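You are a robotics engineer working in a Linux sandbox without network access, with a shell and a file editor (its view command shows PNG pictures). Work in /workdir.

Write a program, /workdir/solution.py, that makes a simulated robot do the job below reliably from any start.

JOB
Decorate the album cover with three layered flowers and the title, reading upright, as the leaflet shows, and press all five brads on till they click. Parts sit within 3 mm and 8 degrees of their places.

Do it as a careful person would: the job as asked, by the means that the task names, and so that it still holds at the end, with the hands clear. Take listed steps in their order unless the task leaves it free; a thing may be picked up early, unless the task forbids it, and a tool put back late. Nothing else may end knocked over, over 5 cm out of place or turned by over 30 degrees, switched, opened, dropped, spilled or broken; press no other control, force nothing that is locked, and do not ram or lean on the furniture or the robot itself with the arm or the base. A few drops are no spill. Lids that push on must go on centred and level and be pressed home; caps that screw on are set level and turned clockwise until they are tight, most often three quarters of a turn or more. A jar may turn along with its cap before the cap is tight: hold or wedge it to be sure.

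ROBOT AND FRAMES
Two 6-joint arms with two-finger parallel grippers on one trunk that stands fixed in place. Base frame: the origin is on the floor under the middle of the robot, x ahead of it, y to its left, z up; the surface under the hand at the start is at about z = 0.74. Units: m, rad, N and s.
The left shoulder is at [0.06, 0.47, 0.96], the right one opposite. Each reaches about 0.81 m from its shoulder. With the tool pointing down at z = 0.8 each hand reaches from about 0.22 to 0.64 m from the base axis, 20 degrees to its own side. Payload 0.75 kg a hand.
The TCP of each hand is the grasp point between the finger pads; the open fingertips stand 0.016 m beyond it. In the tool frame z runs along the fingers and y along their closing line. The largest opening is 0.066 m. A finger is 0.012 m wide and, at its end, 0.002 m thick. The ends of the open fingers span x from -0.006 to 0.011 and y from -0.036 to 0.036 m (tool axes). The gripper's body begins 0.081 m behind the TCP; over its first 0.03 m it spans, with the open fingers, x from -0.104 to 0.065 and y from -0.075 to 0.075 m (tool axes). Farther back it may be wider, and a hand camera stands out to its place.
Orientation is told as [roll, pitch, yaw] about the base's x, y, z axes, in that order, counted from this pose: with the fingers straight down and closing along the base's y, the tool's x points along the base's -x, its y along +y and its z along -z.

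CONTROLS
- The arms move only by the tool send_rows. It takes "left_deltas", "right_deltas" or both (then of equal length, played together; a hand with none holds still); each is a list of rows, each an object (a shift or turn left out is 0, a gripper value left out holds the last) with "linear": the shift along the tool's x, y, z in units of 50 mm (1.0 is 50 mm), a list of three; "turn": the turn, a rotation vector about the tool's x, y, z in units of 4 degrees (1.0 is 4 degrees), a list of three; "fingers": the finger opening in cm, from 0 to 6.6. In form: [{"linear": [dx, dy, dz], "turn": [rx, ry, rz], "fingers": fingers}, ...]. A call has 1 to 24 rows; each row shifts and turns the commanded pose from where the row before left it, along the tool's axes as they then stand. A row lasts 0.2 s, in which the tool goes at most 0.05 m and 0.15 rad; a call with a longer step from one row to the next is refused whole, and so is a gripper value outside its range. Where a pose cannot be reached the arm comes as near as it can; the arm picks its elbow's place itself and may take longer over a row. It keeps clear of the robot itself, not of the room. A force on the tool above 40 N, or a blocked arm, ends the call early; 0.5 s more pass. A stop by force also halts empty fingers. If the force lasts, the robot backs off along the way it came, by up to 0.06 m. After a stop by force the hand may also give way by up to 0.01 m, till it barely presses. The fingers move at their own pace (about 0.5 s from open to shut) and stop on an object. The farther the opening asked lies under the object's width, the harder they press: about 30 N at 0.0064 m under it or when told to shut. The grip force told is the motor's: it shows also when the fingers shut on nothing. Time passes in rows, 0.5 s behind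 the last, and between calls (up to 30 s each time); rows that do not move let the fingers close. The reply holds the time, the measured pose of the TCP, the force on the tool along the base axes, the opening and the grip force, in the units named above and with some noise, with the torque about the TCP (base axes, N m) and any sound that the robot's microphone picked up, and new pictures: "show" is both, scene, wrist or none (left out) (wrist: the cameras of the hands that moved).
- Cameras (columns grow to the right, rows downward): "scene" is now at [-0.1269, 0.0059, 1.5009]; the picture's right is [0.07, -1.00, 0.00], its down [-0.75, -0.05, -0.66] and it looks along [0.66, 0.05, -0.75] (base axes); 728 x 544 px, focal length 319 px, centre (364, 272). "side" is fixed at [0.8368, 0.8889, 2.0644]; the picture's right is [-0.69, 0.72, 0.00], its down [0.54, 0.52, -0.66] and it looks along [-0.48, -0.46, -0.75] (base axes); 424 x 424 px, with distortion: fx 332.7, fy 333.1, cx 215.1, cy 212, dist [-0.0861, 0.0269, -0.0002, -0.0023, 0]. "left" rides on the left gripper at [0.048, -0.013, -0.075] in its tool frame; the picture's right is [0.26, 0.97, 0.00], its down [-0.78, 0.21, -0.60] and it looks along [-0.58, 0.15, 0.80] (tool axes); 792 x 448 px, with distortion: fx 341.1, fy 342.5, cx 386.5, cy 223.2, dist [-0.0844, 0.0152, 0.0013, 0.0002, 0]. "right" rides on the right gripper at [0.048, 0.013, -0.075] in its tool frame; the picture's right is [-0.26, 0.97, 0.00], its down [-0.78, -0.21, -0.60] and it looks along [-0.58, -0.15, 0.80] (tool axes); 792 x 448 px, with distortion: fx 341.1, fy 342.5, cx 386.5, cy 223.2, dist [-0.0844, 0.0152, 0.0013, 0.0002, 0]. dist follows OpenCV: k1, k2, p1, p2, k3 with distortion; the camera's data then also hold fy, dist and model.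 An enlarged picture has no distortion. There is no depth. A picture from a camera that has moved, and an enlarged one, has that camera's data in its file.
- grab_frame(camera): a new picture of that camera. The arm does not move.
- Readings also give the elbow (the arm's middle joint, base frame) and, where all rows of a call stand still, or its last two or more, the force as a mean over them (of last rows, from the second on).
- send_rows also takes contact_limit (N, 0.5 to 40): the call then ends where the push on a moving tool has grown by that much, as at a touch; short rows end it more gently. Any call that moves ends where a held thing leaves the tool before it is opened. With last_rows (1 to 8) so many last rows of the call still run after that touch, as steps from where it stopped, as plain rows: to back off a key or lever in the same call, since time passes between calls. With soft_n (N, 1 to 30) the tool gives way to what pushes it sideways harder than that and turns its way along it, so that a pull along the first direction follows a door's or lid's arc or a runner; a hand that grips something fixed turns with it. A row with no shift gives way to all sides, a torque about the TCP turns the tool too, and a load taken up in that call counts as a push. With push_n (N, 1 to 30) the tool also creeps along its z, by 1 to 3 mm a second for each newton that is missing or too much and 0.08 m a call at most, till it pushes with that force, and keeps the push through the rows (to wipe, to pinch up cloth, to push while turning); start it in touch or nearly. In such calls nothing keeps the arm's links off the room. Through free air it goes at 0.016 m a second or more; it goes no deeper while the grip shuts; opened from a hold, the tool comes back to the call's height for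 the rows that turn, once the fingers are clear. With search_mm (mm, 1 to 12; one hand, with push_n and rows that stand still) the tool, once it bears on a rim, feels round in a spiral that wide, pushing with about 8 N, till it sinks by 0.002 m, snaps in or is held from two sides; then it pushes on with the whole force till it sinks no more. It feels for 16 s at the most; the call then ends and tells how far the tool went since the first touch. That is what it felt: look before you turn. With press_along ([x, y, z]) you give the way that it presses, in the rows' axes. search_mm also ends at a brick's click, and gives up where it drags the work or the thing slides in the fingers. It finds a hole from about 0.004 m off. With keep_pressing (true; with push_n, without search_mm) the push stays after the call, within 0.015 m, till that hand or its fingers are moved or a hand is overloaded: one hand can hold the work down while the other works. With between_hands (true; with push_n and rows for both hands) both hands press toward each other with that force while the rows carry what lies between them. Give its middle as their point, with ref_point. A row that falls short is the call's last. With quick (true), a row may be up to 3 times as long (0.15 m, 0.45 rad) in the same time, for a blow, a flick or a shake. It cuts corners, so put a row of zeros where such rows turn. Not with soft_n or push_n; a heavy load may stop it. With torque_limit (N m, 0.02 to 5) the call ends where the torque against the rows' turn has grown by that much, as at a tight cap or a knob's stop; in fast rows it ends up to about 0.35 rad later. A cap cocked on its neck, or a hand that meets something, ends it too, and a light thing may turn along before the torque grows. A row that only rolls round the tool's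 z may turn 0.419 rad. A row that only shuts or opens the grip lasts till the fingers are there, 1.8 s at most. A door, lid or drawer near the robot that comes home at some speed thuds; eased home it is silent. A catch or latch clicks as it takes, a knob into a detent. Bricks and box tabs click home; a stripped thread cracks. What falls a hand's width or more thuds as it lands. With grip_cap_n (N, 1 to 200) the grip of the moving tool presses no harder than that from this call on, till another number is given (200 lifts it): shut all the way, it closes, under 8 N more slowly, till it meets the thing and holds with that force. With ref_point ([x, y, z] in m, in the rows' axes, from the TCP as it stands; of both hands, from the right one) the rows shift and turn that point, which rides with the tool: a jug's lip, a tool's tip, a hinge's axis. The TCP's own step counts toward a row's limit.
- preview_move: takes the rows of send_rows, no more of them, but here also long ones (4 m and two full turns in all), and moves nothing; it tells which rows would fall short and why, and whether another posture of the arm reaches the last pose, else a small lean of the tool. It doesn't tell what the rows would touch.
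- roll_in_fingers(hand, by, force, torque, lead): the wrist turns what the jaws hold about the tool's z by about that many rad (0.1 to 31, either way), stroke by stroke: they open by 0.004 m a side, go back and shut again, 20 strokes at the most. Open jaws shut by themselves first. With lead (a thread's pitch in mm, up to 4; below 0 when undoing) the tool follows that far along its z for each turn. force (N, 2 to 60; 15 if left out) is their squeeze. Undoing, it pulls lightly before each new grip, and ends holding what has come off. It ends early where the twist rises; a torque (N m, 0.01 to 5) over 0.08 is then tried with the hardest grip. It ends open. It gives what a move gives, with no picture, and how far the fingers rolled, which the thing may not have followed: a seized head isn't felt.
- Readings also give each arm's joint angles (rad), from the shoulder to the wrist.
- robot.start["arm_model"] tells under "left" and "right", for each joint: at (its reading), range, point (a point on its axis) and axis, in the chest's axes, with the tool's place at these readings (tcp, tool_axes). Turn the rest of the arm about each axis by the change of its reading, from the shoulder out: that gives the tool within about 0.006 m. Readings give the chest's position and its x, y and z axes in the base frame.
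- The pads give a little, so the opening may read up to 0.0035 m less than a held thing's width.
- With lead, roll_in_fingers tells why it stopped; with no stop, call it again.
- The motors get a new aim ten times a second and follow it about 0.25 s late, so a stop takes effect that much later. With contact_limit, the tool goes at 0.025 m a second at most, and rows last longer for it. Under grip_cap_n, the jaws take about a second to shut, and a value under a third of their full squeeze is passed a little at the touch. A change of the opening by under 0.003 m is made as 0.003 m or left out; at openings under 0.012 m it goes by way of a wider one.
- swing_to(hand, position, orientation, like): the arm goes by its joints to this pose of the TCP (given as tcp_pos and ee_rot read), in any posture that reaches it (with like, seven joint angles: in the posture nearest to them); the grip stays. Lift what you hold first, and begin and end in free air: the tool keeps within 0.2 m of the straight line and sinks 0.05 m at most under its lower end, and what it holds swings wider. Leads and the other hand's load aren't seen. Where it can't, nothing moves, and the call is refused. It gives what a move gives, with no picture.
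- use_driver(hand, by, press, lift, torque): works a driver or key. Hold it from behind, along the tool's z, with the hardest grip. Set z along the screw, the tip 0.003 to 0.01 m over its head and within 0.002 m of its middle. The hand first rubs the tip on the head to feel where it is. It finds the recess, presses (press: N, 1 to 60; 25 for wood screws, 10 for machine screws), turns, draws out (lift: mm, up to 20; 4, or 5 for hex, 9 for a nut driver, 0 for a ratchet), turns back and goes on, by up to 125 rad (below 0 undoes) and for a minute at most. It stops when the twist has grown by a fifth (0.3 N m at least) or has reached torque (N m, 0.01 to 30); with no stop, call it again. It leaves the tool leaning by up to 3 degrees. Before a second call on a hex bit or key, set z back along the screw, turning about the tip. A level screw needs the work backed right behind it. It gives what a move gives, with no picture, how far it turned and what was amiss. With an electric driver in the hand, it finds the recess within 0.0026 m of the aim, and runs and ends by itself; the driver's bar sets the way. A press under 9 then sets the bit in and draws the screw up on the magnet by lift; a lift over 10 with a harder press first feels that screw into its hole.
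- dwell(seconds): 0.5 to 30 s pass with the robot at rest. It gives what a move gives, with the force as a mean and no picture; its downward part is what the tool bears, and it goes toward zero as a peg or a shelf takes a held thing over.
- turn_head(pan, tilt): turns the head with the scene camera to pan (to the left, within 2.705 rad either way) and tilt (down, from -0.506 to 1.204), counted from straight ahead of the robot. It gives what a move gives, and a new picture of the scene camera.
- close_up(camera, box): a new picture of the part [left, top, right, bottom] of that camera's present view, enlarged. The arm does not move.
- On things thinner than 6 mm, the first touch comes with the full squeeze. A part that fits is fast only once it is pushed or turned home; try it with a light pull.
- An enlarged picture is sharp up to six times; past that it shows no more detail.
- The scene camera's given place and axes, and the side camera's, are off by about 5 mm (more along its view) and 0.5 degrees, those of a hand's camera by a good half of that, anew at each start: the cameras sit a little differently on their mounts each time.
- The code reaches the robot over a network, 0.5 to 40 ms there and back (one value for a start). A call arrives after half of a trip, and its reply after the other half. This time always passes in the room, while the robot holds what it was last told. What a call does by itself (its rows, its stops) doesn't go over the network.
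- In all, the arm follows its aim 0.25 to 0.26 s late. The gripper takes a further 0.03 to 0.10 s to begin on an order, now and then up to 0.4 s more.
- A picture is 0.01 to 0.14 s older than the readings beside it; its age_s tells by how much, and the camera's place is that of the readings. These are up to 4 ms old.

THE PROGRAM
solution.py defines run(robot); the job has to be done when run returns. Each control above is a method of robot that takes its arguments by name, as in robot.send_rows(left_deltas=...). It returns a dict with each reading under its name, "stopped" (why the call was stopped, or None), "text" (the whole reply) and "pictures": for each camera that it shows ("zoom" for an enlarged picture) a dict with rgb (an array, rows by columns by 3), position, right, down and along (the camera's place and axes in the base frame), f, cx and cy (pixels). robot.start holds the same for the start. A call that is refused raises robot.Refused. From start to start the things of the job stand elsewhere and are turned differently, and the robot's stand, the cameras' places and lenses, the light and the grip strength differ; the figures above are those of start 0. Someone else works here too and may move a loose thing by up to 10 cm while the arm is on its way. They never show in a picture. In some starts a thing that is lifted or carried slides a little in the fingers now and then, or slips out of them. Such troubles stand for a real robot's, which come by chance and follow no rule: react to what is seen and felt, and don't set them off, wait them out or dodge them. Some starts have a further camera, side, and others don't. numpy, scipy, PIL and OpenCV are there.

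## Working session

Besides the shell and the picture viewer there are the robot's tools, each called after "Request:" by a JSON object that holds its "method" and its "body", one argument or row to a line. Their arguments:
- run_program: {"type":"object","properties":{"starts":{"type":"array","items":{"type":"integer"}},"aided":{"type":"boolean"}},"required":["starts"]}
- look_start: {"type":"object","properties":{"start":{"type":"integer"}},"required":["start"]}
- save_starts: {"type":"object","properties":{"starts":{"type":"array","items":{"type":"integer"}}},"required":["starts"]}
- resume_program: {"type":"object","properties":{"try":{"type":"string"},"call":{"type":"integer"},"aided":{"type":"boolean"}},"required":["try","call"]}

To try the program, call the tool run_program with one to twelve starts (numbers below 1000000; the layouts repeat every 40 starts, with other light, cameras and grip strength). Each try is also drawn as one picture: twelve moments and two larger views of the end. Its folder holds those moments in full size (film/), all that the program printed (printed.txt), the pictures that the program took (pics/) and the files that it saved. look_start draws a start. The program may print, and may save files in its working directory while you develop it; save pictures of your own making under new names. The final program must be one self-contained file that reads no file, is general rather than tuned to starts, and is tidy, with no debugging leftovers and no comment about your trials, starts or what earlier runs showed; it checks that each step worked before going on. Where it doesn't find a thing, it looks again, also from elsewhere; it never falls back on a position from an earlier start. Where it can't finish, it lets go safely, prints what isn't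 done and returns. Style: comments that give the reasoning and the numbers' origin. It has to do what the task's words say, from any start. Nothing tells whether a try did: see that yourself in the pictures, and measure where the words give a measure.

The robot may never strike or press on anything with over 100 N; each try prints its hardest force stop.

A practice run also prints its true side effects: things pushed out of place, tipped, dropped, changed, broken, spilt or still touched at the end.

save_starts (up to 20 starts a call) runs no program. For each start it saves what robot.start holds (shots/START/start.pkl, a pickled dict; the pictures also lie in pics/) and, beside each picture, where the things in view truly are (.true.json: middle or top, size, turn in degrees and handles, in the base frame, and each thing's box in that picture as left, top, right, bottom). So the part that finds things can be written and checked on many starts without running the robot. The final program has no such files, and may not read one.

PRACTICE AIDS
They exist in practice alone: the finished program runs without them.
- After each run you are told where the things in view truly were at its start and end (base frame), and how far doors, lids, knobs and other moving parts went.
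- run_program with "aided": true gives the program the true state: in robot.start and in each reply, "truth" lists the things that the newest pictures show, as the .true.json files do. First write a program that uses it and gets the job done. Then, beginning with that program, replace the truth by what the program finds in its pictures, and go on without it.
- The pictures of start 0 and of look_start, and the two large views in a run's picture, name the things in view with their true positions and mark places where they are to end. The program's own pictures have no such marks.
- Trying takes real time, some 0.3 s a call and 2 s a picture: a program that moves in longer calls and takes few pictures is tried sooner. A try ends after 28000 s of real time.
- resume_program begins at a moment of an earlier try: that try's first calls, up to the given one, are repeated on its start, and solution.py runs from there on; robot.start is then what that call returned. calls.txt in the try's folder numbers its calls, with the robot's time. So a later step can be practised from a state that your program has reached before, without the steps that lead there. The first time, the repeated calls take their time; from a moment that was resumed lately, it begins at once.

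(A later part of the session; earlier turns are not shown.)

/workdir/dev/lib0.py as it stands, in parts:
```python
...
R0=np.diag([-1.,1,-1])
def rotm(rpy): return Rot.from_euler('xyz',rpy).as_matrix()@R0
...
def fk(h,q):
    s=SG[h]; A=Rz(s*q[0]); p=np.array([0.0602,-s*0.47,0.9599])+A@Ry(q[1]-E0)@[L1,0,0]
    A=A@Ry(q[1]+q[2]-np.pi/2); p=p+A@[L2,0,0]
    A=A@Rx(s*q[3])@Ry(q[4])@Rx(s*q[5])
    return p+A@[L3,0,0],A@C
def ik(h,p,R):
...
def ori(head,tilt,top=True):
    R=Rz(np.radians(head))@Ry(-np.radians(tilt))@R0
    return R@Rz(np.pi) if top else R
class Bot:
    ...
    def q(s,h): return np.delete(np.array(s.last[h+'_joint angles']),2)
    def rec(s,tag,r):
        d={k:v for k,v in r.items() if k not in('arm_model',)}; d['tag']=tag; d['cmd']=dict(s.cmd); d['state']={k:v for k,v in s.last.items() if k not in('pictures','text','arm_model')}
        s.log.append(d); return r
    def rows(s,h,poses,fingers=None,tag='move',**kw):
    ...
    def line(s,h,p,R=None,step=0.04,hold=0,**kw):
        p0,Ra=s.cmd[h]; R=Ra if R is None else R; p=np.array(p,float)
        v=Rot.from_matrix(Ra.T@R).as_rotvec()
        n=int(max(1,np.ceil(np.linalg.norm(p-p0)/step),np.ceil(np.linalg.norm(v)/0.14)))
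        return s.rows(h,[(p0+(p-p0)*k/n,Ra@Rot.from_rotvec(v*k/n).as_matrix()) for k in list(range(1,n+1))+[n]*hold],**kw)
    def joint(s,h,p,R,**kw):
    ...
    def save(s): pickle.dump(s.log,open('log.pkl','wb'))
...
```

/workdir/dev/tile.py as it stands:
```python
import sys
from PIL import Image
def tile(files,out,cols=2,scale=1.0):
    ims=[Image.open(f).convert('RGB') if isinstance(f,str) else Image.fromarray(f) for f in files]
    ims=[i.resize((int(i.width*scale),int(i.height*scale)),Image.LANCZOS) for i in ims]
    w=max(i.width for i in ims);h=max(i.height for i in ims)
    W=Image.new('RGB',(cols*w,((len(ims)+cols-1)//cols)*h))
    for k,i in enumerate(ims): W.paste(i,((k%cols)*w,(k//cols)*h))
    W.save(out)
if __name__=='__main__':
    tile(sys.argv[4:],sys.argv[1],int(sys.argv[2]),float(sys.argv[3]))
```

Request:
{"method": "run_program", "body": {
  "starts": [0],
  "aided": true
}}

```text
start 0: the program ran to its end; ended at 67 s after 137 calls; force stops 0; side effects: none; picture: runs/004_start0/film.png
truly, at the start (base frame, m): large paper rosette middle [0.545, 0.295, 0.772], turned -90.0 degrees; large paper rosette middle [0.365, 0.295, 0.772], turned -90.0 degrees; large paper rosette middle [0.455, 0.295, 0.772], turned -90.0 degrees; medium paper rosette middle [0.365, 0.205, 0.772], turned -90.0 degrees; medium paper rosette middle [0.455, 0.205, 0.772], turned -90.0 degrees; medium paper rosette middle [0.545, 0.205, 0.772], turned -90.0 degrees; small paper rosette middle [0.455, -0.22, 0.772], turned -90.0 degrees; small paper rosette middle [0.545, -0.22, 0.772], turned -90.0 degrees; small paper rosette middle [0.365, -0.22, 0.772], turned -90.0 degrees; title plate middle [0.35, 0.03, 0.77], turned -90.0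 degrees; copper brad middle [0.448, -0.151, 0.763], turned 9.0 degrees; copper brad middle [0.649, -0.185, 0.745], turned 51.0 degrees; copper brad middle [0.323, -0.156, 0.763], turned -159.0 degrees; copper brad middle [0.392, -0.179, 0.763], turned 116.0 degrees; copper brad middle [0.577, -0.156, 0.763], turned -54.0 degrees; cover project board middle [0.465, 0.03, 0.757], turned -90.0 degrees
truly, at the end (base frame, m): large paper rosette middle [0.545, 0.295, 0.772], turned -90.0 degrees; large paper rosette middle [0.365, 0.295, 0.772], turned -90.0 degrees; large paper rosette middle [0.455, 0.295, 0.772], turned -90.0 degrees; medium paper rosette middle [0.365, 0.205, 0.772], turned -90.0 degrees; medium paper rosette middle [0.455, 0.205, 0.772], turned -90.0 degrees; medium paper rosette middle [0.545, 0.205, 0.772], turned -90.0 degrees; small paper rosette middle [0.455, -0.22, 0.772], turned -90.0 degrees; small paper rosette middle [0.545, -0.22, 0.772], turned -90.0 degrees; small paper rosette middle [0.365, -0.22, 0.772], turned -90.0 degrees; title plate middle [0.35, 0.03, 0.77], turned -90.0 degrees; copper brad middle [0.448, -0.151, 0.763], turned 9.0 degrees; copper brad middle [0.649, -0.185, 0.745], turned 51.0 degrees; copper brad middle [0.323, -0.156, 0.763], turned -159.0 degrees; copper brad middle [0.392, -0.179, 0.763], turned 116.0 degrees; copper brad middle [0.577, -0.156, 0.763], turned -54.0 degrees; fern album cover middle [0.505, 0.03, 0.769], turned -90.0 degrees
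4] [-0.1 -2.1 -0.6] [-0.04  0.17  0.14] [  2.7   6.8 -12.1   3.1   7.8   1.6] [3.4, -3.3, 0.6]
1 1 [0.5536 0.0721 0.8174] [-0.4 -1.9 -2.6] [0.02 0.33 0.14] [  2.4  10.  -12.2   4.9   7.2   0.7] [3.3, -4.2, 0.4]
2 1 [0.5534 0.0725 0.817 ] [-0.6 -1.5 -4.5] [0.02 0.33 0.14] [ 2.1 11.6 -8.5  2.6  2.1  3.3] [3.6, -4.1, -0.9]
2 1 [0.5532 0.0725 0.8168] [-0.8 -1.5 -6.2] [0.13 0.35 0.08] [ 2.6 14.6 -8.4  0.6  0.7  4.2] [3.1, -3.1, -1.5]
2 1 [0.5529 0.0729 0.8165] [-1.1 -1.1 -8. ] [ 0.17  0.46 -0.03] [ 1.8 16.3 -5.9  2.6 -2.5  1. ] [3.1, -3.1, -0.8]
2 1 [0.5528 0.0731 0.8162] [-1.2 -0.9 -9.8] [ 0.21  0.57 -0.03] [ 1.4 19.3 -5.9  3.5 -3.7  0.6] [4.1, -3.9, -1.7]
2 1 [0.5523 0.0737 0.8157] [ -1.7  -0.3 -11.8] [0.36 0.69 0.03] [ 1.5 21.5 -4.1  1.8 -3.9  2.9] [4.0, -3.5, -1.2]
2 1 [0.5516 0.0744 0.8155] [ -2.4   0.4 -13.5] [0.57 0.86 0.06] [ 1.8 23.  -2.3  0.6 -2.3  3.9] [2.0, -1.6, -1.4]
2 -1 [0.5514 0.0746 0.8155] [ -2.6   0.6 -12. ] [0.61 0.97 0.  ] [ 1.4 20.2 -3.   5.   2.3 -1.6] [-1.2, 0.6, -1.2]
2 -1 [0.5516 0.0746 0.8158] [ -2.4   0.6 -10.2] [0.61 0.97 0.  ] [ 1.1 17.8 -4.9  7.1  6.3 -4.3] [-0.1, 1.3, -1.3]
2 -1 [0.5516 0.0746 0.8159] [-2.4  0.6 -8.6] [0.57 0.86 0.06] [ 1.5 14.5 -3.6  5.1  6.9 -1.9] [1.4, -1.5, -0.1]
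2 -1 [0.5522 0.0743 0.8163] [-1.8  0.3 -6.7] [0.42 0.73 0.  ] [ 0.9 11.9 -4.4  6.9  6.3 -4.6] [0.8, 0.1, -0.6]
2 -1 [0.5525 0.0736 0.8165] [-1.5 -0.4 -5. ] [ 0.34  0.64 -0.03] [ 1.3 10.5 -7.2  7.9  8.1 -5.8] [1.0, -2.4, 0.4]
2 -1 [0.5527 0.0735 0.8167] [-1.3 -0.5 -3.3] [ 0.3   0.53 -0.03] [ 1.5  7.7 -7.1  7.2  9.1 -5.7] [-1.1, 0.5, 0.6]
2 -1 [0.5535 0.0728 0.8172] [-0.5 -1.2 -1.3] [ 0.02  0.33 -0.03] [ 1.   5.4 -8.   8.2  6.2 -5.8] [3.0, -2.4, 1.0]
2 -1 [0.5532 0.0731 0.8164] [-0.8 -0.9 -0.6] [ 0.02  0.33 -0.03] [ 1.   2.7 -5.2  8.3  6.2 -5.9] [3.0, -2.7, 0.5]
2 -1 [0.5535 0.073  0.8165] [-0.5 -1.   1. ] [-0.06  0.11  0.08] [ 1.6 -0.2 -3.8  3.2  5.1  0.1] [1.8, -2.0, 0.9]
2 -1 [0.5536 0.0728 0.8165] [-0.4 -1.2  2.5] [-0.11  0.13  0.05] [ 1.4 -2.3 -5.2  6.4  7.8 -3.4] [0.9, -1.0, 0.5]
2 1 [0.5537 0.0728 0.8164] [-0.3 -1.2  0.9] [-0.19  0.04 -0.04] [ 1.  -0.5 -2.1  4.5  0.5 -2.1] [2.1, -2.1, -0.3]
2 1 [0.5536 0.073  0.8162] [-0.4 -1.  -0.8] [-0.15  0.15 -0.04] [ 0.6  2.4 -2.4  5.5 -0.5 -2.7] [2.7, -1.9, -0.3]
2 1 [0.5535 0.0731 0.816 ] [-0.5 -0.9 -2.5] [-0.15  0.15  0.08] [ 0.9  5.1 -1.3  2.  -3.3  2.9] [1.9, -1.2, -0.2]
2 1 [0.5534 0.0735 0.8159] [-0.6 -0.5 -4.1] [-0.11  0.26  0.08] [ 0.3  7.3 -0.6  3.1 -4.6  2. ] [1.3, -1.5, -0.7]
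149.1955349445343
```

```bash
cd /workdir; head -49 runs/004_start0/printed.txt; python3 - <<'E'
import pickle,sys
sys.path.insert(0,'dev')
from tile import tile
L=pickle.load(open('runs/004_start0/log.pkl','rb'))
ims=[list(d['pictures'].values())[0]['rgb'] for d in L if d['tag'] in('a','hand','scene')]
tile(ims[:4],'view/a.png')
E
```

```text
left [ 0.00038291  0.00026035 -0.00016106] [ 0.00062584 -0.00181074  0.00220583  0.00087437 -0.00239442 -0.00020779]
right [ 0.00029247  0.00013691 -0.00009858] [ 0.00152159 -0.00162332  0.00196064 -0.00250756 -0.00115736  0.00150168]
left goal q [ 0.33 -0.4   2.35 -0.07  1.02 -2.78]
right goal q [ 0.33 -0.4   2.35 -0.07  1.02 -2.78]
left goal q [ 0.74  0.76  1.14 -0.3   0.74 -2.58]
(array([-0.2, -1.1,  3.7]), array([0.35, 0.39, 0.15]), array([  2.2,   2.8, -21.5,   5.8,  27.9,  -5.7]), [-4.9, 5.7, 0.1])
(array([ 2.5, -3.9,  9.5]), array([-0.48, -0.34,  0.1 ]), array([  1.9,  -3.8, -23.9,   8.4,  17.4,  -6.2]), [2.0, -1.0, 2.2])
zero (array([ 2.6, -3.9,  8.8]), array([-0.48, -0.34,  0.1 ]), array([  1.7,  -2.4, -24.1,   8. ,  16.2,  -5.7]), [0.9, -1.2, 2.4])
dwell (array([ 2. , -3.5,  7.4]), array([-0.37, -0.32,  0.05]), array([  2.1,  -2.1, -20. ,   5.5,  13.6,  -4.1]), [0.9, -0.2, 1.4])
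0 1 [0.5558 0.0706 0.8266] [ 0.3 -3.4  6.6] [-0.34 -0.21  0.05] [  3.9  -4.8 -12.6   3.9  11.3  -0.4] [-3.5, 2.7, 1.3]
0 1 [0.5557 0.0709 0.8246] [-1.3 -3.1  4.6] [-0.3   0.02  0.02] [ 4.7 -5.2 -6.   5.8  8.4  0. ] [-3.4, 3.7, 1.6]
0 1 [0.556  0.0715 0.823 ] [-2.5 -2.5  3. ] [-0.17  0.09  0.08] [ 5.8 -6.   0.6  1.6  6.   5.5] [-4.6, 4.3, 0.9]
0 1 [0.5571 0.0724 0.823 ] [-2.9 -1.6  3. ] [-0.17  0.09 -0.04] [ 4.7 -9.6  7.7  2.3  1.8  3. ] [-5.8, 5.9, 0.4]
0 1 [0.5581 0.0734 0.823 ] [-3.4 -0.6  3. ] [-0.08  0.06  0.02] [  4.6 -12.9  14.2  -1.7  -0.1   6.8] [-5.9, 4.3, 1.6]
0 1 [0.5602 0.0725 0.8228] [-2.8 -1.5  2.8] [-0.17 -0.03 -0.01] [ 4.9 -9.8  9.7 -1.9 -0.9  6.9] [-6.3, 5.4, 1.1]
0 -1 [0.5604 0.0725 0.8227] [-1.1 -1.5  2.7] [-0.17 -0.03 -0.01] [ 2.8 -5.   0.5  1.5  2.6  1.6] [-3.0, 2.3, 0.1]
0 -1 [0.5604 0.0728 0.8226] [ 0.4 -1.2  2.6] [-0.17 -0.03 -0.01] [ 0.6 -1.4 -6.1  4.4  4.8 -3.3] [1.8, -1.3, -0.1]
0 -1 [0.5597 0.0737 0.8212] [ 1.2 -0.3  1.2] [-0.06  0.11  0.02] [-1.7  2.3 -9.5  7.4  6.8 -7.5] [2.7, -2.2, 0.8]
0 -1 [0.558  0.0747 0.8184] [ 1.   0.7 -1.6] [0.11 0.3  0.2 ] [-2.2  6.3 -8.7  5.4  7.1 -3.7] [3.3, -3.5, 0.6]
0 -1 [0.557  0.0753 0.8169] [ 1.5  1.3 -3.1] [0.15 0.4  0.2 ] [ -3.9   9.5 -10.2   7.8   6.7  -6.8] [4.0, -3.1, 0.0]
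0 -1 [0.555  0.0748 0.8149] [ 1.   0.8 -5.1] [0.3  0.53 0.26] [ -2.3  14.4 -13.7   6.3   9.4  -3.9] [3.5, -2.6, 0.0]
0 -1 [0.5532 0.0764 0.812 ] [ 0.7  2.4 -8. ] [0.49 0.77 0.2 ] [-4.4 16.9 -9.7  8.5  7.3 -8. ] [4.9, -4.1, -0.4]
0 -1 [0.5515 0.0755 0.8107] [ 0.5  1.5 -9.3] [0.49 0.77 0.2 ] [ -3.   20.7 -12.4   7.1   6.7  -5.3] [4.8, -5.1, -0.3]
0 -1 [0.549  0.0767 0.8075] [ -0.5   2.7 -12.5] [0.72 0.99 0.18] [-3.3 23.3 -7.4  6.1  4.6 -5.1] [5.0, -4.4, -0.7]
0 -1 [0.546  0.0779 0.8035] [ -2.    3.9 -16.5] [1.03 1.24 0.24] [-2.6 26.9 -1.8  2.6  3.1 -0.6] [5.7, -5.7, -2.0]
0 1 [0.546  0.0778 0.8036] [ -3.5   3.8 -16.4] [1.03 1.24 0.24] [-0.5 23.1  5.2 -0.5  0.6  4.3] [1.7, -1.4, -1.9]
0 1 [0.5473 0.0765 0.8061] [ -3.7   2.5 -13.9] [0.86 1.06 0.18] [ 1.3 19.1  5.2 -1.2  0.6  5.7] [-3.0, 2.4, -1.4]
0 1 [0.5478 0.0753 0.8077] [ -4.7   1.3 -12.3] [0.73 0.99 0.01] [ 3.5 15.   8.2 -0.  -1.1  4.6] [-3.2, 2.2, -1.7]
0 1 [0.5495 0.0738 0.8104] [-4.5 -0.2 -9.6] [0.44 0.78 0.  ] [ 4.8 11.6  6.7  0.3 -1.8  6.2] [-3.6, 3.3, -0.9]
1 1 [0.551  0.0755 0.8109] [-3.   0.  -9.1] [0.44 0.78 0.  ] [ 2.7 14.1 -0.2  3.8  1.6  0.7] [-0.7, 0.7, -0.5]
1 1 [0.5522 0.0768 0.8109] [-1.8 -0.2 -9.1] [0.44 0.78 0.06] [ 1.6 17.9 -7.6  5.5  5.  -1.5] [0.5, -0.8, -0.2]
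1 1 [0.553  0.0776 0.8108] [-1.  -0.9 -9.2] [0.4  0.68 0.06] [  1.8  21.  -12.6   4.2   5.2  -0.6] [4.8, -4.3, -0.8]
1 1 [0.5522 0.0802 0.8079] [ -1.8   0.2 -12.1] [0.72 0.99 0.12] [  1.7  24.9 -12.2   4.3   8.8  -0.9] [4.4, -4.5, -0.4]
1 1 [0.5519 0.0822 0.8061] [ -2.1   0.7 -13.9] [0.76 1.09 0.12] [  1.1  26.9 -10.1   4.7   6.5  -1. ] [4.5, -6.1, -1.4]
1 1 [0.5507 0.0836 0.8039] [ -3.3   0.6 -16.1] [0.94 1.27 0.07] [ 2.7 29.7 -8.8  4.3  6.9 -0.2] [6.1, -5.7, -2.3]
1 -1 [0.5507 0.0837 0.804 ] [ -3.3   2.2 -16. ] [0.94 1.27 0.07] [ 0.4 25.9 -1.6  4.3  3.1 -1.6] [2.4, -3.4, -2.0]
1 -1 [0.5509 0.0836 0.8043] [ -3.1   3.6 -15.7] [0.94 1.27 0.07] [-1.8 22.6  3.7  5.   0.5 -3.6] [0.0, -0.6, -2.8]
1 -1 [0.5509 0.0835 0.8046] [ -3.1   5.  -15.4] [0.94 1.27 0.07] [-3.8 18.8 10.   5.3 -2.5 -5. ] [-3.0, 1.7, -0.8]
1 -1 [0.5518 0.0811 0.8076] [ -2.2   4.1 -12.4] [0.73 0.99 0.01] [-3.6 15.1  8.4  4.6 -3.5 -5.2] [-2.7, 2.8, -1.3]
1 -1 [0.5523 0.0785 0.8106] [-1.7  3.  -9.4] [0.57 0.86 0.06] [-2.7 12.2  3.9  5.8  0.7 -5.1] [-2.5, 4.2, -1.0]
1 -1 [0.552  0.0771 0.8115] [-2.   3.1 -8.5] [0.4  0.8  0.03] [-3.1  8.2  9.3  7.  -3.7 -5.2] [-3.4, 3.7, -1.2]
1 -1 [0.5525 0.0744 0.8143] [-1.5  1.9 -5.7] [0.21 0.57 0.08] [-1.7  5.3  6.4  5.1 -2.6 -1.9] [-4.1, 4.3, -0.3]
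1 -1 [0.5531 0.0735 0.816 ] [-0.9  2.5 -4. ] [0.17 0.46 0.08] [-3.1  1.8  7.9  5.  -2.7 -3.4] [-4.3, 4.0, 0.2]
1 -1 [0.5543 0.0719 0.8187] [ 0.3  2.4 -1.3] [-0.02  0.22  0.14] [-4.2 -1.6  6.6  4.4 -3.2 -3. ] [-4.4, 6.3, 0.4]
1 -1 [0.5545 0.0701 0.8212] [0.5 2.1 1.2] [-0.08  0.06  0.14] [-3.6 -5.7  6.6  2.9 -1.7 -2.2] [-5.5, 5.5, 0.8]
1 1 [0.5542 0.0698 0.8212] [0.2 0.3 1.2] [-0.17  0.09  0.08] [-1.5 -2.6  0.5  5.4  0.7 -3. ] [-0.4, 0.2, 1.7]
1 1 [0.5541 0.0699 0.821 ] [ 0.1 -1.1  1. ] [-0.17  0.09  0.08] [ 0.6  0.9 -5.6  5.1  3.8 -1.6] [0.8, -1.6, 1.0]
1 1 [0.5539 0.0704 0.8194] [-0.1 -2.1 -0.6] [-0.04  0.17  0.14] [  2.7   6.8 -12.1   3.1   7.8   1.6] [3.4, -3.3, 0.6]
1 1 [0.5536 0.0721 0.8174] [-0.4 -1.9 -2.6] [0.02 0.33 0.14] [  2.4  10.  -12.2   4.9   7.2   0.7] [3.3, -4.2, 0.4]
```

View /workdir/view/a.png

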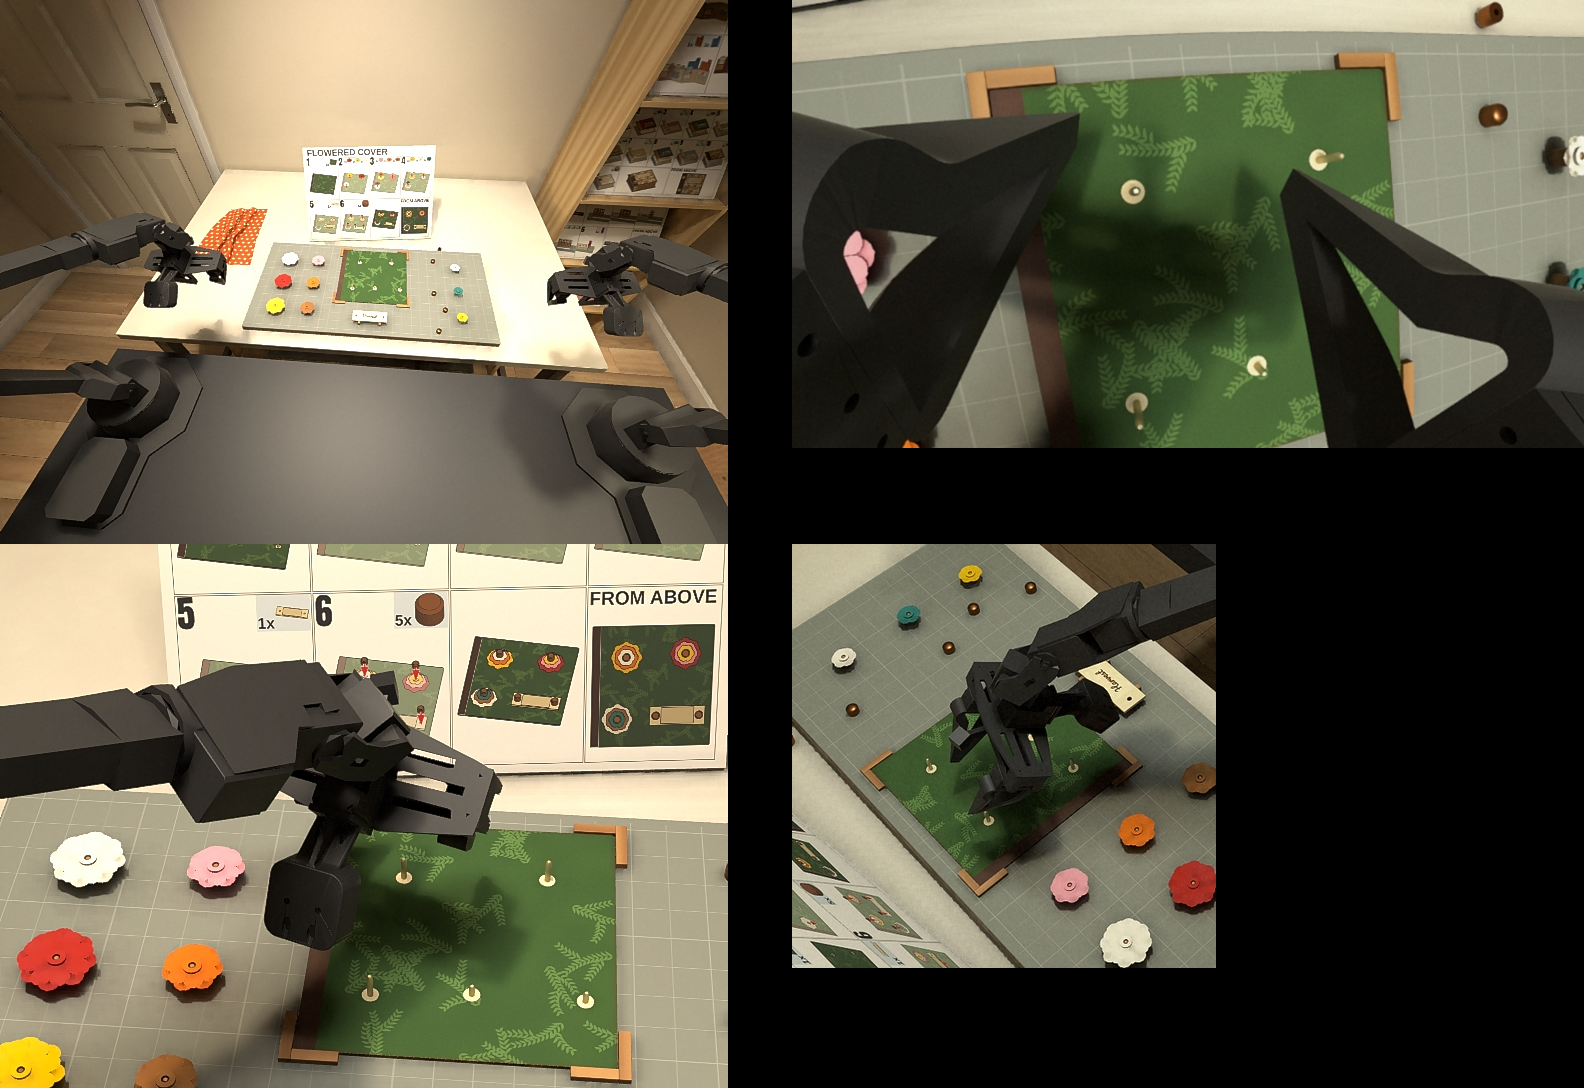

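```bash
cd /workdir; python3 -c "import matplotlib; print(matplotlib.__version__)"; pip list 2>/dev/null | head -30; cat > dev/an1.py <<'E'
import pickle,sys
sys.path.insert(0,'dev')
from lib0 import *
def jac(h,q):
    p,R=fk(h,q); J=np.zeros((6,6))
    for i in range(6):
        d=q.copy(); d[i]+=1e-6; p2,R2=fk(h,d)
        J[:3,i]=(p2-p)/1e-6; J[3:,i]=Rot.from_matrix(R2@R.T).as_rotvec()/1e-6
    return J
if __name__=='__main__':
    L=pickle.load(open('runs/004_start0/log.pkl','rb'))
    h='left'; q0=None
    for d in L:
        if d['tag'] in('step','a'):
            st=d['state']; q=ik(h,np.array(st[h+'_tcp_pos']),rotm(st[h+'_ee_rot'])); qc=ik(h,*d['cmd'][h]); qr=np.delete(st[h+'_joint angles'],2)
            if q0 is None: q0=qc
            tau=jac(h,q).T@np.r_[st[h+'_force'],st[h+'_wrist_torque']]
            print(' | '.join(f"{(qc-q0)[i]*1000:5.1f} {(qr-q0)[i]*1000:3.0f} {tau[i]:5.2f}" for i in range(6)))
E
python3 dev/an1.py
```

```text
  0.0   2 -0.38 |   0.0  -2 -1.57 |   0.0 -24 -1.34 |   0.0   9 -0.11 |   0.0  17 -0.41 |   0.0  -8  0.07
  0.0   2 -0.32 |   0.0  -1 -0.88 |   0.0 -22 -0.64 |   0.0   7 -0.07 |   0.0  13 -0.11 |   0.0  -8  0.04
 -1.9   2  0.05 |   4.0  -1 -0.27 |  -7.8 -22  0.77 |   3.1   7  0.07 |   3.0  15  0.60 |  -4.9  -8  0.01
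 -3.8   2 -0.47 |   8.0   3 -0.35 | -15.7 -22  0.86 |   6.2   7 -0.05 |   6.1  15  0.73 |  -9.7  -8 -0.02
 -5.6   0 -0.30 |  12.0   6  0.32 | -23.6 -24  1.54 |   9.3   9  0.03 |   9.2  15  1.05 | -14.6  -9 -0.02
 -7.5  -3 -0.62 |  16.1   6  0.87 | -31.6 -26  2.26 |  12.4  11  0.03 |  12.4  15  1.40 | -19.4 -15 -0.02
 -9.4  -5  0.24 |  20.2   8 -0.01 | -39.7 -26  1.54 |  15.5  13  0.12 |  15.6  15  1.07 | -24.2 -18 -0.04
-11.2  -7 -0.16 |  24.3  15  0.34 | -47.9 -38  1.91 |  18.5  16  0.08 |  18.9  17  1.22 | -29.0 -23 -0.02
 -9.4  -7  0.03 |  20.2  15  0.40 | -39.7 -40  1.00 |  15.5  18  0.14 |  15.6  17  0.57 | -24.2 -23  0.04
 -7.5  -7 -0.06 |  16.1  15 -0.16 | -31.6 -38 -0.53 |  12.4  16 -0.06 |  12.4  17 -0.28 | -19.4 -22 -0.01
 -5.6  -7 -0.02 |  12.0  15 -0.90 | -23.6 -35 -1.22 |   9.3  14 -0.07 |   9.2  15 -0.56 | -14.6 -20  0.03
 -3.8  -7  0.44 |   8.0  15 -0.92 | -15.7 -24 -1.50 |   6.2  11 -0.06 |   6.1  12 -0.77 |  -9.7 -15 -0.03
 -1.9  -5 -0.11 |   4.0  15 -0.60 |  -7.8 -21 -1.37 |   3.1   9 -0.12 |   3.0  10 -0.71 |  -4.9 -13  0.02
  0.0  -3 -0.17 |   0.0  15 -0.50 |   0.0 -14 -1.17 |   0.0   6 -0.11 |   0.0   6 -0.58 |   0.0  -4  0.02
  1.9  -3  0.02 |  -3.9  13 -0.55 |   7.7  -3 -1.64 |  -3.1   4 -0.09 |  -3.0   5 -0.90 |   4.9  -2  0.04
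  3.8   0  0.53 |  -7.8  13 -0.73 |  15.4   2 -1.89 |  -6.3  -1 -0.03 |  -5.9   1 -1.07 |   9.8   4  0.04
  5.7   2  0.13 | -11.7  13 -0.43 |  23.0  13 -1.64 |  -9.5  -5 -0.09 |  -8.8  -2 -0.94 |  14.8  10  0.01
  7.6   4  0.46 | -15.5  11  0.14 |  30.5  27 -1.63 | -12.7 -10 -0.00 | -11.7  -9 -1.09 |  19.8  17  0.03
  5.7   5  0.01 | -11.7  11  0.83 |  23.0  27 -0.01 |  -9.5 -10  0.01 |  -8.8  -9 -0.23 |  14.8  17 -0.00
  3.8   5  0.03 |  -7.8  11  1.36 |  15.4  18  1.59 |  -6.3  -7  0.12 |  -5.9  -4  0.67 |   9.8  13 -0.01
  1.9   5  0.22 |  -3.9  11  1.52 |   7.7  13  1.66 |  -3.1  -3  0.15 |  -3.0  -2  0.65 |   4.9   8 -0.02
  0.0   4 -0.17 |   0.0  11  1.14 |   0.0   6  1.65 |   0.0  -1  0.10 |   0.0  -1  0.77 |   0.0   6  0.01
 -2.1   0 -0.03 |  -3.6  11  0.40 |   7.1   4  0.42 |  -0.1   2 -0.02 |  -3.9  -1  0.15 |  -1.0  -1 -0.04
 -4.2  -3  0.17 |  -7.1  11  0.10 |  14.0   4 -0.09 |  -0.2   4  0.02 |  -7.8  -1 -0.04 |  -2.0  -2 -0.01
 -6.3  -5  0.18 | -10.7  11 -0.33 |  21.0   6 -1.54 |  -0.2   4 -0.13 | -11.6  -4 -0.90 |  -3.1  -4 -0.01
 -8.4  -7  0.43 | -14.2  11 -0.57 |  27.8  16 -1.64 |  -0.2   4 -0.08 | -15.4  -8 -0.92 |  -4.2  -6  0.00
-10.5 -10  1.23 | -17.6  10 -0.16 |  34.7  23 -1.68 |  -0.3   4  0.06 | -19.2 -11 -1.15 |  -5.3  -8 -0.02
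-12.6 -10  0.38 | -21.1  10  0.30 |  41.4  30 -1.60 |  -0.3   4 -0.03 | -23.0 -16 -1.09 |  -6.4  -8  0.01
-10.5 -10  0.74 | -17.6  10  0.63 |  34.7  30 -0.53 |  -0.3   4  0.10 | -19.2 -16 -0.58 |  -5.3  -8 -0.00
 -8.4 -10  0.32 | -14.2  10  1.60 |  27.8  30  0.80 |  -0.2   4  0.13 | -15.4 -16  0.05 |  -4.2  -8 -0.01
 -6.3 -10  0.36 | -10.7  10  0.90 |  21.0  30  1.21 |  -0.2   4  0.17 | -11.6 -15  0.48 |  -3.1  -8  0.01
 -4.2  -9 -0.30 |  -7.1  10  1.29 |  14.0  20  1.55 |  -0.2   4  0.09 |  -7.8 -11  0.68 |  -2.0  -8  0.01
 -2.1  -5 -1.03 |  -3.6  10  1.20 |   7.1  11  1.66 |  -0.1   4 -0.08 |  -3.9  -4  0.84 |  -1.0  -6 -0.03
  0.0  -3 -0.48 |   0.0  10  1.37 |   0.0   9  1.83 |   0.0   4  0.15 |   0.0  -4  0.86 |   0.0  -2  0.07
  2.1   0 -0.47 |   3.6  10  0.94 |  -7.1  -1  1.78 |   0.1   2  0.10 |   3.9   1  0.95 |   1.0  -1  0.03
  4.1   0 -0.22 |   7.3  10  0.59 | -14.3  -7  1.55 |   0.2   2  0.10 |   7.9   5  0.86 |   1.9  -1 -0.00
  6.2   2 -1.31 |  11.0  10  0.69 | -21.5 -15  1.96 |   0.3   2 -0.09 |  11.9  10  1.22 |   2.8  -1 -0.02
  8.2   4 -0.45 |  14.7  10  0.47 | -28.9 -24  1.88 |   0.5   2  0.07 |  15.9  13  1.16 |   3.7  -1 -0.02
  6.2   5  0.05 |  11.0  10 -0.96 | -21.5 -24 -0.44 |   0.3   2 -0.05 |  11.9  13 -0.02 |   2.8   1 -0.01
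  4.1   4  0.46 |   7.3  10 -0.72 | -14.3 -22 -0.71 |   0.2   2 -0.01 |   7.9  13 -0.26 |   1.9   1 -0.03
  2.1   4  0.24 |   3.6  10 -0.90 |  -7.1 -19 -1.47 |   0.1   2 -0.11 |   3.9  10 -0.72 |   1.0   1 -0.02
  0.0   2  0.70 |   0.0  10 -0.86 |   0.0 -12 -1.57 |   0.0   2  0.03 |   0.0   5 -0.84 |   0.0   1  0.03
  0.0   2  0.61 |  -2.5  10 -0.27 |  -0.6 -10 -1.35 |   1.4   2 -0.06 |   2.9   5 -0.95 |  -1.8   1 -0.03
  0.0   2  0.33 |  -5.0  10  0.22 |  -1.2 -10 -0.85 |   2.8   4 -0.05 |   5.9   5 -0.74 |  -3.5  -1 -0.02
  0.0   2  0.37 |  -7.5  10 -0.24 |  -1.9  -8 -1.13 |   4.2   6 -0.04 |   8.8   6 -0.83 |  -5.3  -2 -0.03
  0.0   2  0.32 |  -9.9  10  0.13 |  -2.6  -8 -1.19 |   5.6   6 -0.03 |  11.8   6 -0.97 |  -7.0  -2  0.00
  0.0   2  0.20 | -12.4  10 -0.12 |  -3.3  -8 -1.26 |   7.0   6 -0.07 |  14.7  10 -0.94 |  -8.8  -4 -0.02
  0.0   2  0.06 | -14.8  10  0.40 |  -4.0  -7 -0.37 |   8.4   7 -0.03 |  17.7  15 -0.44 | -10.5  -6 -0.03
  0.0   2  0.22 | -12.4  10  0.84 |  -3.3  -8  0.72 |   7.0   9  0.09 |  14.7  17  0.19 |  -8.8  -8 -0.01
  0.0   2 -0.59 |  -9.9   8  0.90 |  -2.6  -8  0.70 |   5.6   9 -0.03 |  11.8  17  0.26 |  -7.0  -8  0.01
  0.0   0  0.13 |  -7.5   8 -0.12 |  -1.9  -8 -0.46 |   4.2   9  0.00 |   8.8  17 -0.23 |  -5.3  -8  0.02
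  0.0   0 -0.36 |  -5.0   8  0.42 |  -1.2  -8  0.18 |   2.8   7 -0.07 |   5.9  13  0.10 |  -3.5  -8 -0.03
  0.0   0  0.73 |  -2.5   8 -0.45 |  -0.6  -8 -0.71 |   1.4   7  0.12 |   2.9  10 -0.36 |  -1.8  -8  0.04
  0.0   0  0.11 |   0.0   8 -0.10 |   0.0  -8  0.24 |   0.0   6  0.08 |   0.0   8  0.26 |   0.0  -6  0.05
  0.0   0 -0.05 |   2.5   8 -1.06 |   0.6  -7 -1.40 |  -1.4   4 -0.08 |  -2.9   3 -0.62 |   1.8  -2  0.03
  0.0   0  0.01 |   5.1   8 -0.75 |   1.1  -3 -1.25 |  -2.9   2 -0.03 |  -5.8  -1 -0.56 |   3.6  -1  0.09
  0.0   0  0.22 |   7.6   8 -0.81 |   1.6  -3 -0.99 |  -4.3   0 -0.02 |  -8.7  -4 -0.40 |   5.3   3  0.02
  0.0   0  0.11 |  10.2   8 -0.36 |   2.1  -3 -0.44 |  -5.8  -1 -0.01 | -11.5  -4 -0.13 |   7.1   3 -0.00
  0.0   0  0.21 |   7.6   8 -0.17 |   1.6  -3 -0.71 |  -4.3  -1 -0.05 |  -8.7  -6 -0.43 |   5.3   4 -0.03
  0.0   0 -0.07 |   5.1   8 -0.38 |   1.1  -3 -0.97 |  -2.9  -1 -0.15 |  -5.8  -6 -0.62 |   3.6   4 -0.05
  0.0   0 -0.12 |   2.5   8 -0.31 |   0.6  -1 -0.70 |  -1.4  -1 -0.11 |  -2.9  -6 -0.46 |   1.8   4 -0.02
  0.0   0  0.26 |   0.0   8  0.05 |   0.0  -1 -0.44 |   0.0   0 -0.02 |   0.0  -6 -0.40 |   0.0   4 -0.02Traceback (most recent call last):
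  File "<string>", line 1, in <module>
    import matplotlib; print(matplotlib.__version__)
    ^^^^^^^^^^^^^^^^^
ModuleNotFoundError: No module named 'matplotlib'
```

```bash
cd /workdir; cat dev/lib0.py > solution.py; cat >> solution.py <<'E'
def run(robot):
    b=Bot(robot); t0=time.time()
    B=np.array([0.465,0.03,0])
    b.joint('left',[0.3,0.4,0.95],ori(0,10))
    b.joint('right',[0.3,-0.4,0.95],ori(0,10))
    h='left'
    b.joint(h,B+[0.089,0.044,0.87],ori(-20,32))
    b.line(h,B+[0.089,0.044,0.83],hold=3)
    q0=ik(h,*b.cmd[h])
    for j,n,st in ((0,8,0.0015),(1,16,0.003),(2,14,0.002),(3,12,0.0015),(4,14,0.0015),(5,10,0.002)):
        q=q0.copy()
        for k,d in enumerate([-1]*n+[1]*(n+n*2//3)+[-1]*(n*2//3)):
            q[j]+=d*st
            b.rows(h,[fk(h,q)]*2,tag=f'j{j}',show='wrist' if k%3==0 else 'none')
        print(time.time()-t0)
    b.save()
E
```

```text
(no output)
```

Request:
{"method": "run_program", "body": {
  "starts": [0],
  "aided": true
}}

```text
start 0: the program ran to its end; ended at 245 s after 246 calls; force stops 0; side effects: none; picture: runs/005_start0/film.png
truly, at the start (base frame, m): large paper rosette middle [0.545, 0.295, 0.772], turned -90.0 degrees; large paper rosette middle [0.365, 0.295, 0.772], turned -90.0 degrees; large paper rosette middle [0.455, 0.295, 0.772], turned -90.0 degrees; medium paper rosette middle [0.365, 0.205, 0.772], turned -90.0 degrees; medium paper rosette middle [0.455, 0.205, 0.772], turned -90.0 degrees; medium paper rosette middle [0.545, 0.205, 0.772], turned -90.0 degrees; small paper rosette middle [0.455, -0.22, 0.772], turned -90.0 degrees; small paper rosette middle [0.545, -0.22, 0.772], turned -90.0 degrees; small paper rosette middle [0.365, -0.22, 0.772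], turned -90.0 degrees; title plate middle [0.35, 0.03, 0.77], turned -90.0 degrees; copper brad middle [0.448, -0.151, 0.763], turned 9.0 degrees; copper brad middle [0.649, -0.185, 0.745], turned 51.0 degrees; copper brad middle [0.323, -0.156, 0.763], turned -159.0 degrees; copper brad middle [0.392, -0.179, 0.763], turned 116.0 degrees; copper brad middle [0.577, -0.156, 0.763], turned -54.0 degrees; cover project board middle [0.465, 0.03, 0.757], turned -90.0 degrees
truly, at the end (base frame, m): large paper rosette middle [0.545, 0.295, 0.772], turned -90.0 degrees; large paper rosette middle [0.365, 0.295, 0.772], turned -90.0 degrees; large paper rosette middle [0.455, 0.295, 0.772], turned -90.0 degrees; medium paper rosette middle [0.365, 0.205, 0.772], turned -90.0 degrees; medium paper rosette middle [0.455, 0.205, 0.772], turned -90.0 degrees; medium paper rosette middle [0.545, 0.205, 0.772], turned -90.0 degrees; small paper rosette middle [0.455, -0.22, 0.772], turned -90.0 degrees; small paper rosette middle [0.545, -0.22, 0.772], turned -90.0 degrees; small paper rosette middle [0.365, -0.22, 0.772], turned -90.0 degrees; title plate middle [0.35, 0.03, 0.77], turned -90.0 degrees; copper brad middle [0.649, -0.185, 0.745], turned 51.0 degrees; copper brad middle [0.323, -0.156, 0.763], turned -159.0 degrees; copper brad middle [0.392, -0.179, 0.763], turned 116.0 degrees; copper brad middle [0.577, -0.156, 0.763], turned -54.0 degrees; fern album cover middle [0.505, 0.03, 0.769], turned -90.0 degrees; cover project board middle [0.465, 0.03, 0.757], turned -90.0 degrees
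left goal q [ 0.33 -0.4   2.35 -0.07  1.02 -2.78]
right goal q [ 0.33 -0.4   2.35 -0.07  1.02 -2.78]
left goal q [ 0.74  0.76  1.14 -0.3   0.74 -2.58]
43.39255738258362
109.25528359413147
167.08520483970642
218.1515655517578
270.40891337394714
305.04059648513794
```

```bash
cd /workdir; cat > dev/plot.py <<'E'
import numpy as np, cv2
COL=[(200,0,0),(0,140,0),(0,0,220),(180,120,0),(150,0,150),(0,150,150),(90,90,90)]
def panel(series,title='',w=480,h=320,line=True):
    im=np.full((h,w,3),255,np.uint8)
    X=np.concatenate([np.asarray(s[0],float) for s in series]);Y=np.concatenate([np.asarray(s[1],float) for s in series])
    x0,x1,y0,y1=np.nanmin(X),np.nanmax(X),np.nanmin(Y),np.nanmax(Y)
    if y1==y0:y1+=1
    if x1==x0:x1+=1
    f=lambda x,y:(int(40+(x-x0)/(x1-x0)*(w-50)),int(h-22-(y-y0)/(y1-y0)*(h-42)))
    def ticks(a,b):
        s=10**np.floor(np.log10((b-a)/2)); s*= 1 if (b-a)/s<8 else 2 if (b-a)/s<15 else 5
        return np.arange(np.ceil(a/s),np.floor(b/s)+1)*s
    for t in ticks(x0,x1): cv2.line(im,f(t,y0),f(t,y1),(225,)*3); cv2.putText(im,f'{t:g}',(f(t,y0)[0]-8,h-6),0,0.35,(0,0,0))
    for t in ticks(y0,y1): cv2.line(im,f(x0,t),f(x1,t),(225,)*3); cv2.putText(im,f'{t:.4g}',(2,f(x0,t)[1]+3),0,0.35,(0,0,0))
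    for k,s in enumerate(series):
        P=[f(x,y) for x,y in zip(*s[:2]) if np.isfinite(y)]
        for a,b in zip(P,P[1:]):
            if line: cv2.line(im,a,b,COL[k%7],1,cv2.LINE_AA)
        for a in P: cv2.circle(im,a,2,COL[k%7],-1)
    cv2.putText(im,title,(45,14),0,0.45,(0,0,0)); return im
E
cat > dev/an2.py <<'E'
import pickle,sys
sys.path.insert(0,'dev')
from lib0 import *
from an1 import jac
from plot import panel
from tile import tile
def fine(h,st):
    q=np.delete(st[h+'_joint angles'],2); p,R=fk(h,q); J=jac(h,q)
    r=np.r_[np.array(st[h+'_tcp_pos'])-p,Rot.from_matrix(rotm(st[h+'_ee_rot'])@R.T).as_rotvec()]
    w=np.r_[[1/1e-4]*3,[1/4e-4]*3]
    A=np.vstack([J*w[:,None],np.eye(6)/8e-4]); return q+np.linalg.lstsq(A,np.r_[r*w,np.zeros(6)],rcond=None)[0]
if __name__=='__main__':
    L=pickle.load(open('runs/005_start0/log.pkl','rb')); h='left'; ims=[]
    for j in range(6):
        D=[d for d in L if d['tag']==f'j{j}']
        qc=np.array([ik(h,*d['cmd'][h]) for d in D]); q=np.array([fine(h,d['state']) for d in D]); q0=qc[-1]
        n=np.arange(len(D))
        ims.append(panel([(n,(q-q0)[:,k]*1000) for k in range(6)]+[(n,(qc-q0)[:,j]*1000)],f'j{j}',600,420))
    tile(ims,'view/a.png',3)
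E
python3 dev/an2.py
```

```text
(no output)
```

View /workdir/view/a.png

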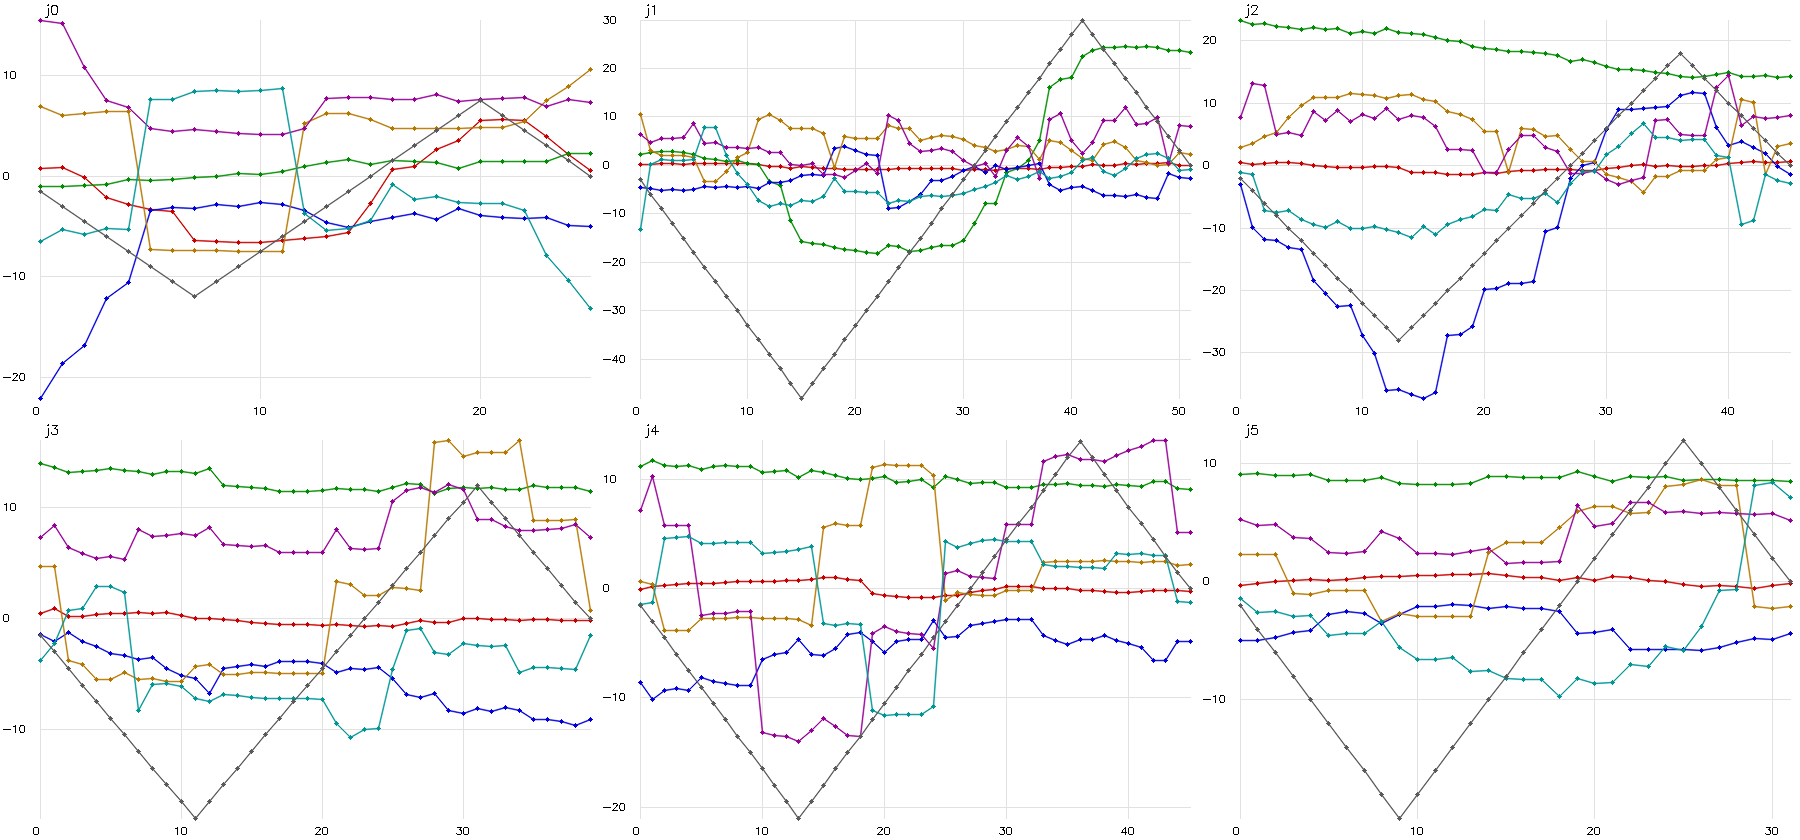

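```bash
cd /workdir; cat dev/lib0.py > solution.py; cat >> solution.py <<'E'
def run(robot):
    b=Bot(robot); t0=time.time()
    B=np.array([0.465,0.03,0])
    b.joint('left',[0.3,0.4,0.95],ori(0,10))
    b.joint('right',[0.3,-0.4,0.95],ori(0,10))
    h='left'
    b.joint(h,B+[0.089,0.044,0.87],ori(-20,32))
    b.line(h,B+[0.089,0.044,0.85],hold=3)
    q0=ik(h,*b.cmd[h])
    print(robot.preview_move(left_deltas=[{'linear':[0.01,0,0]}])['text'])
    print(robot.preview_move(left_deltas=[{'linear':[1,0,0]}]*6)['text'])
    for k in range(20): b.rows(h,[fk(h,q0)],tag='zero')
    for k in range(20):
        q=q0.copy(); q[4]+=0.0005*(k%2); b.rows(h,[fk(h,q)],tag='tiny')
    for k in range(16):
        q=q0.copy(); q[4]-=0.03; b.rows(h,[fk(h,q),fk(h,q0)],tag='outback')
    seq=[-1]*8+[1]*14+[-1]*6
    for tag,kw,n in (('plain',{},1),('quick',{'quick':True},1),('contact',{'contact_limit':30},1),('soft',{'soft_n':30},1),('hold',{},6)):
        q=q0.copy()
        for d in seq:
            q[4]+=d*0.002; b.rows(h,[fk(h,q)]*n,tag=tag,**kw)
        print(tag,time.time()-t0,b.last['time_s'])
    q=q0.copy()
    for d in seq:
        q[4]+=d*0.002; p,R=fk(h,q); b.cmd[h]=(p,R)
        try:
            b.last=robot.swing_to(hand=h,position=p.tolist(),orientation=Rot.from_matrix(R@R0.T).as_euler('xyz').tolist(),like=np.insert(q,2,0).tolist()); b.rec('swing',b.last)
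        except robot.Refused as e: print(e)
    print(time.time()-t0,b.last['time_s'])
    b.save()
E
cat > dev/an3.py <<'E'
import pickle,sys
sys.path.insert(0,'dev')
from an2 import *
L=pickle.load(open(sys.argv[1]+'/log.pkl','rb')); h='left'; ims=[]
tags=[]
for d in L:
    if d['tag'] not in tags+['move']: tags.append(d['tag'])
for t in tags:
    D=[d for d in L if d['tag']==t]
    qc=np.array([ik(h,*d['cmd'][h]) for d in D]); q=np.array([fine(h,d['state']) for d in D]); q0=qc[-1]
    n=np.arange(len(D)); j=np.ptp(qc,axis=0).argmax()
    ims.append(panel([(n,(q-q0)[:,k]*1000) for k in range(6)]+[(n,(qc-q0)[:,j]*1000)],t,520,330))
tile(ims,'view/a.png',3)
E
```

```text
(no output)
```

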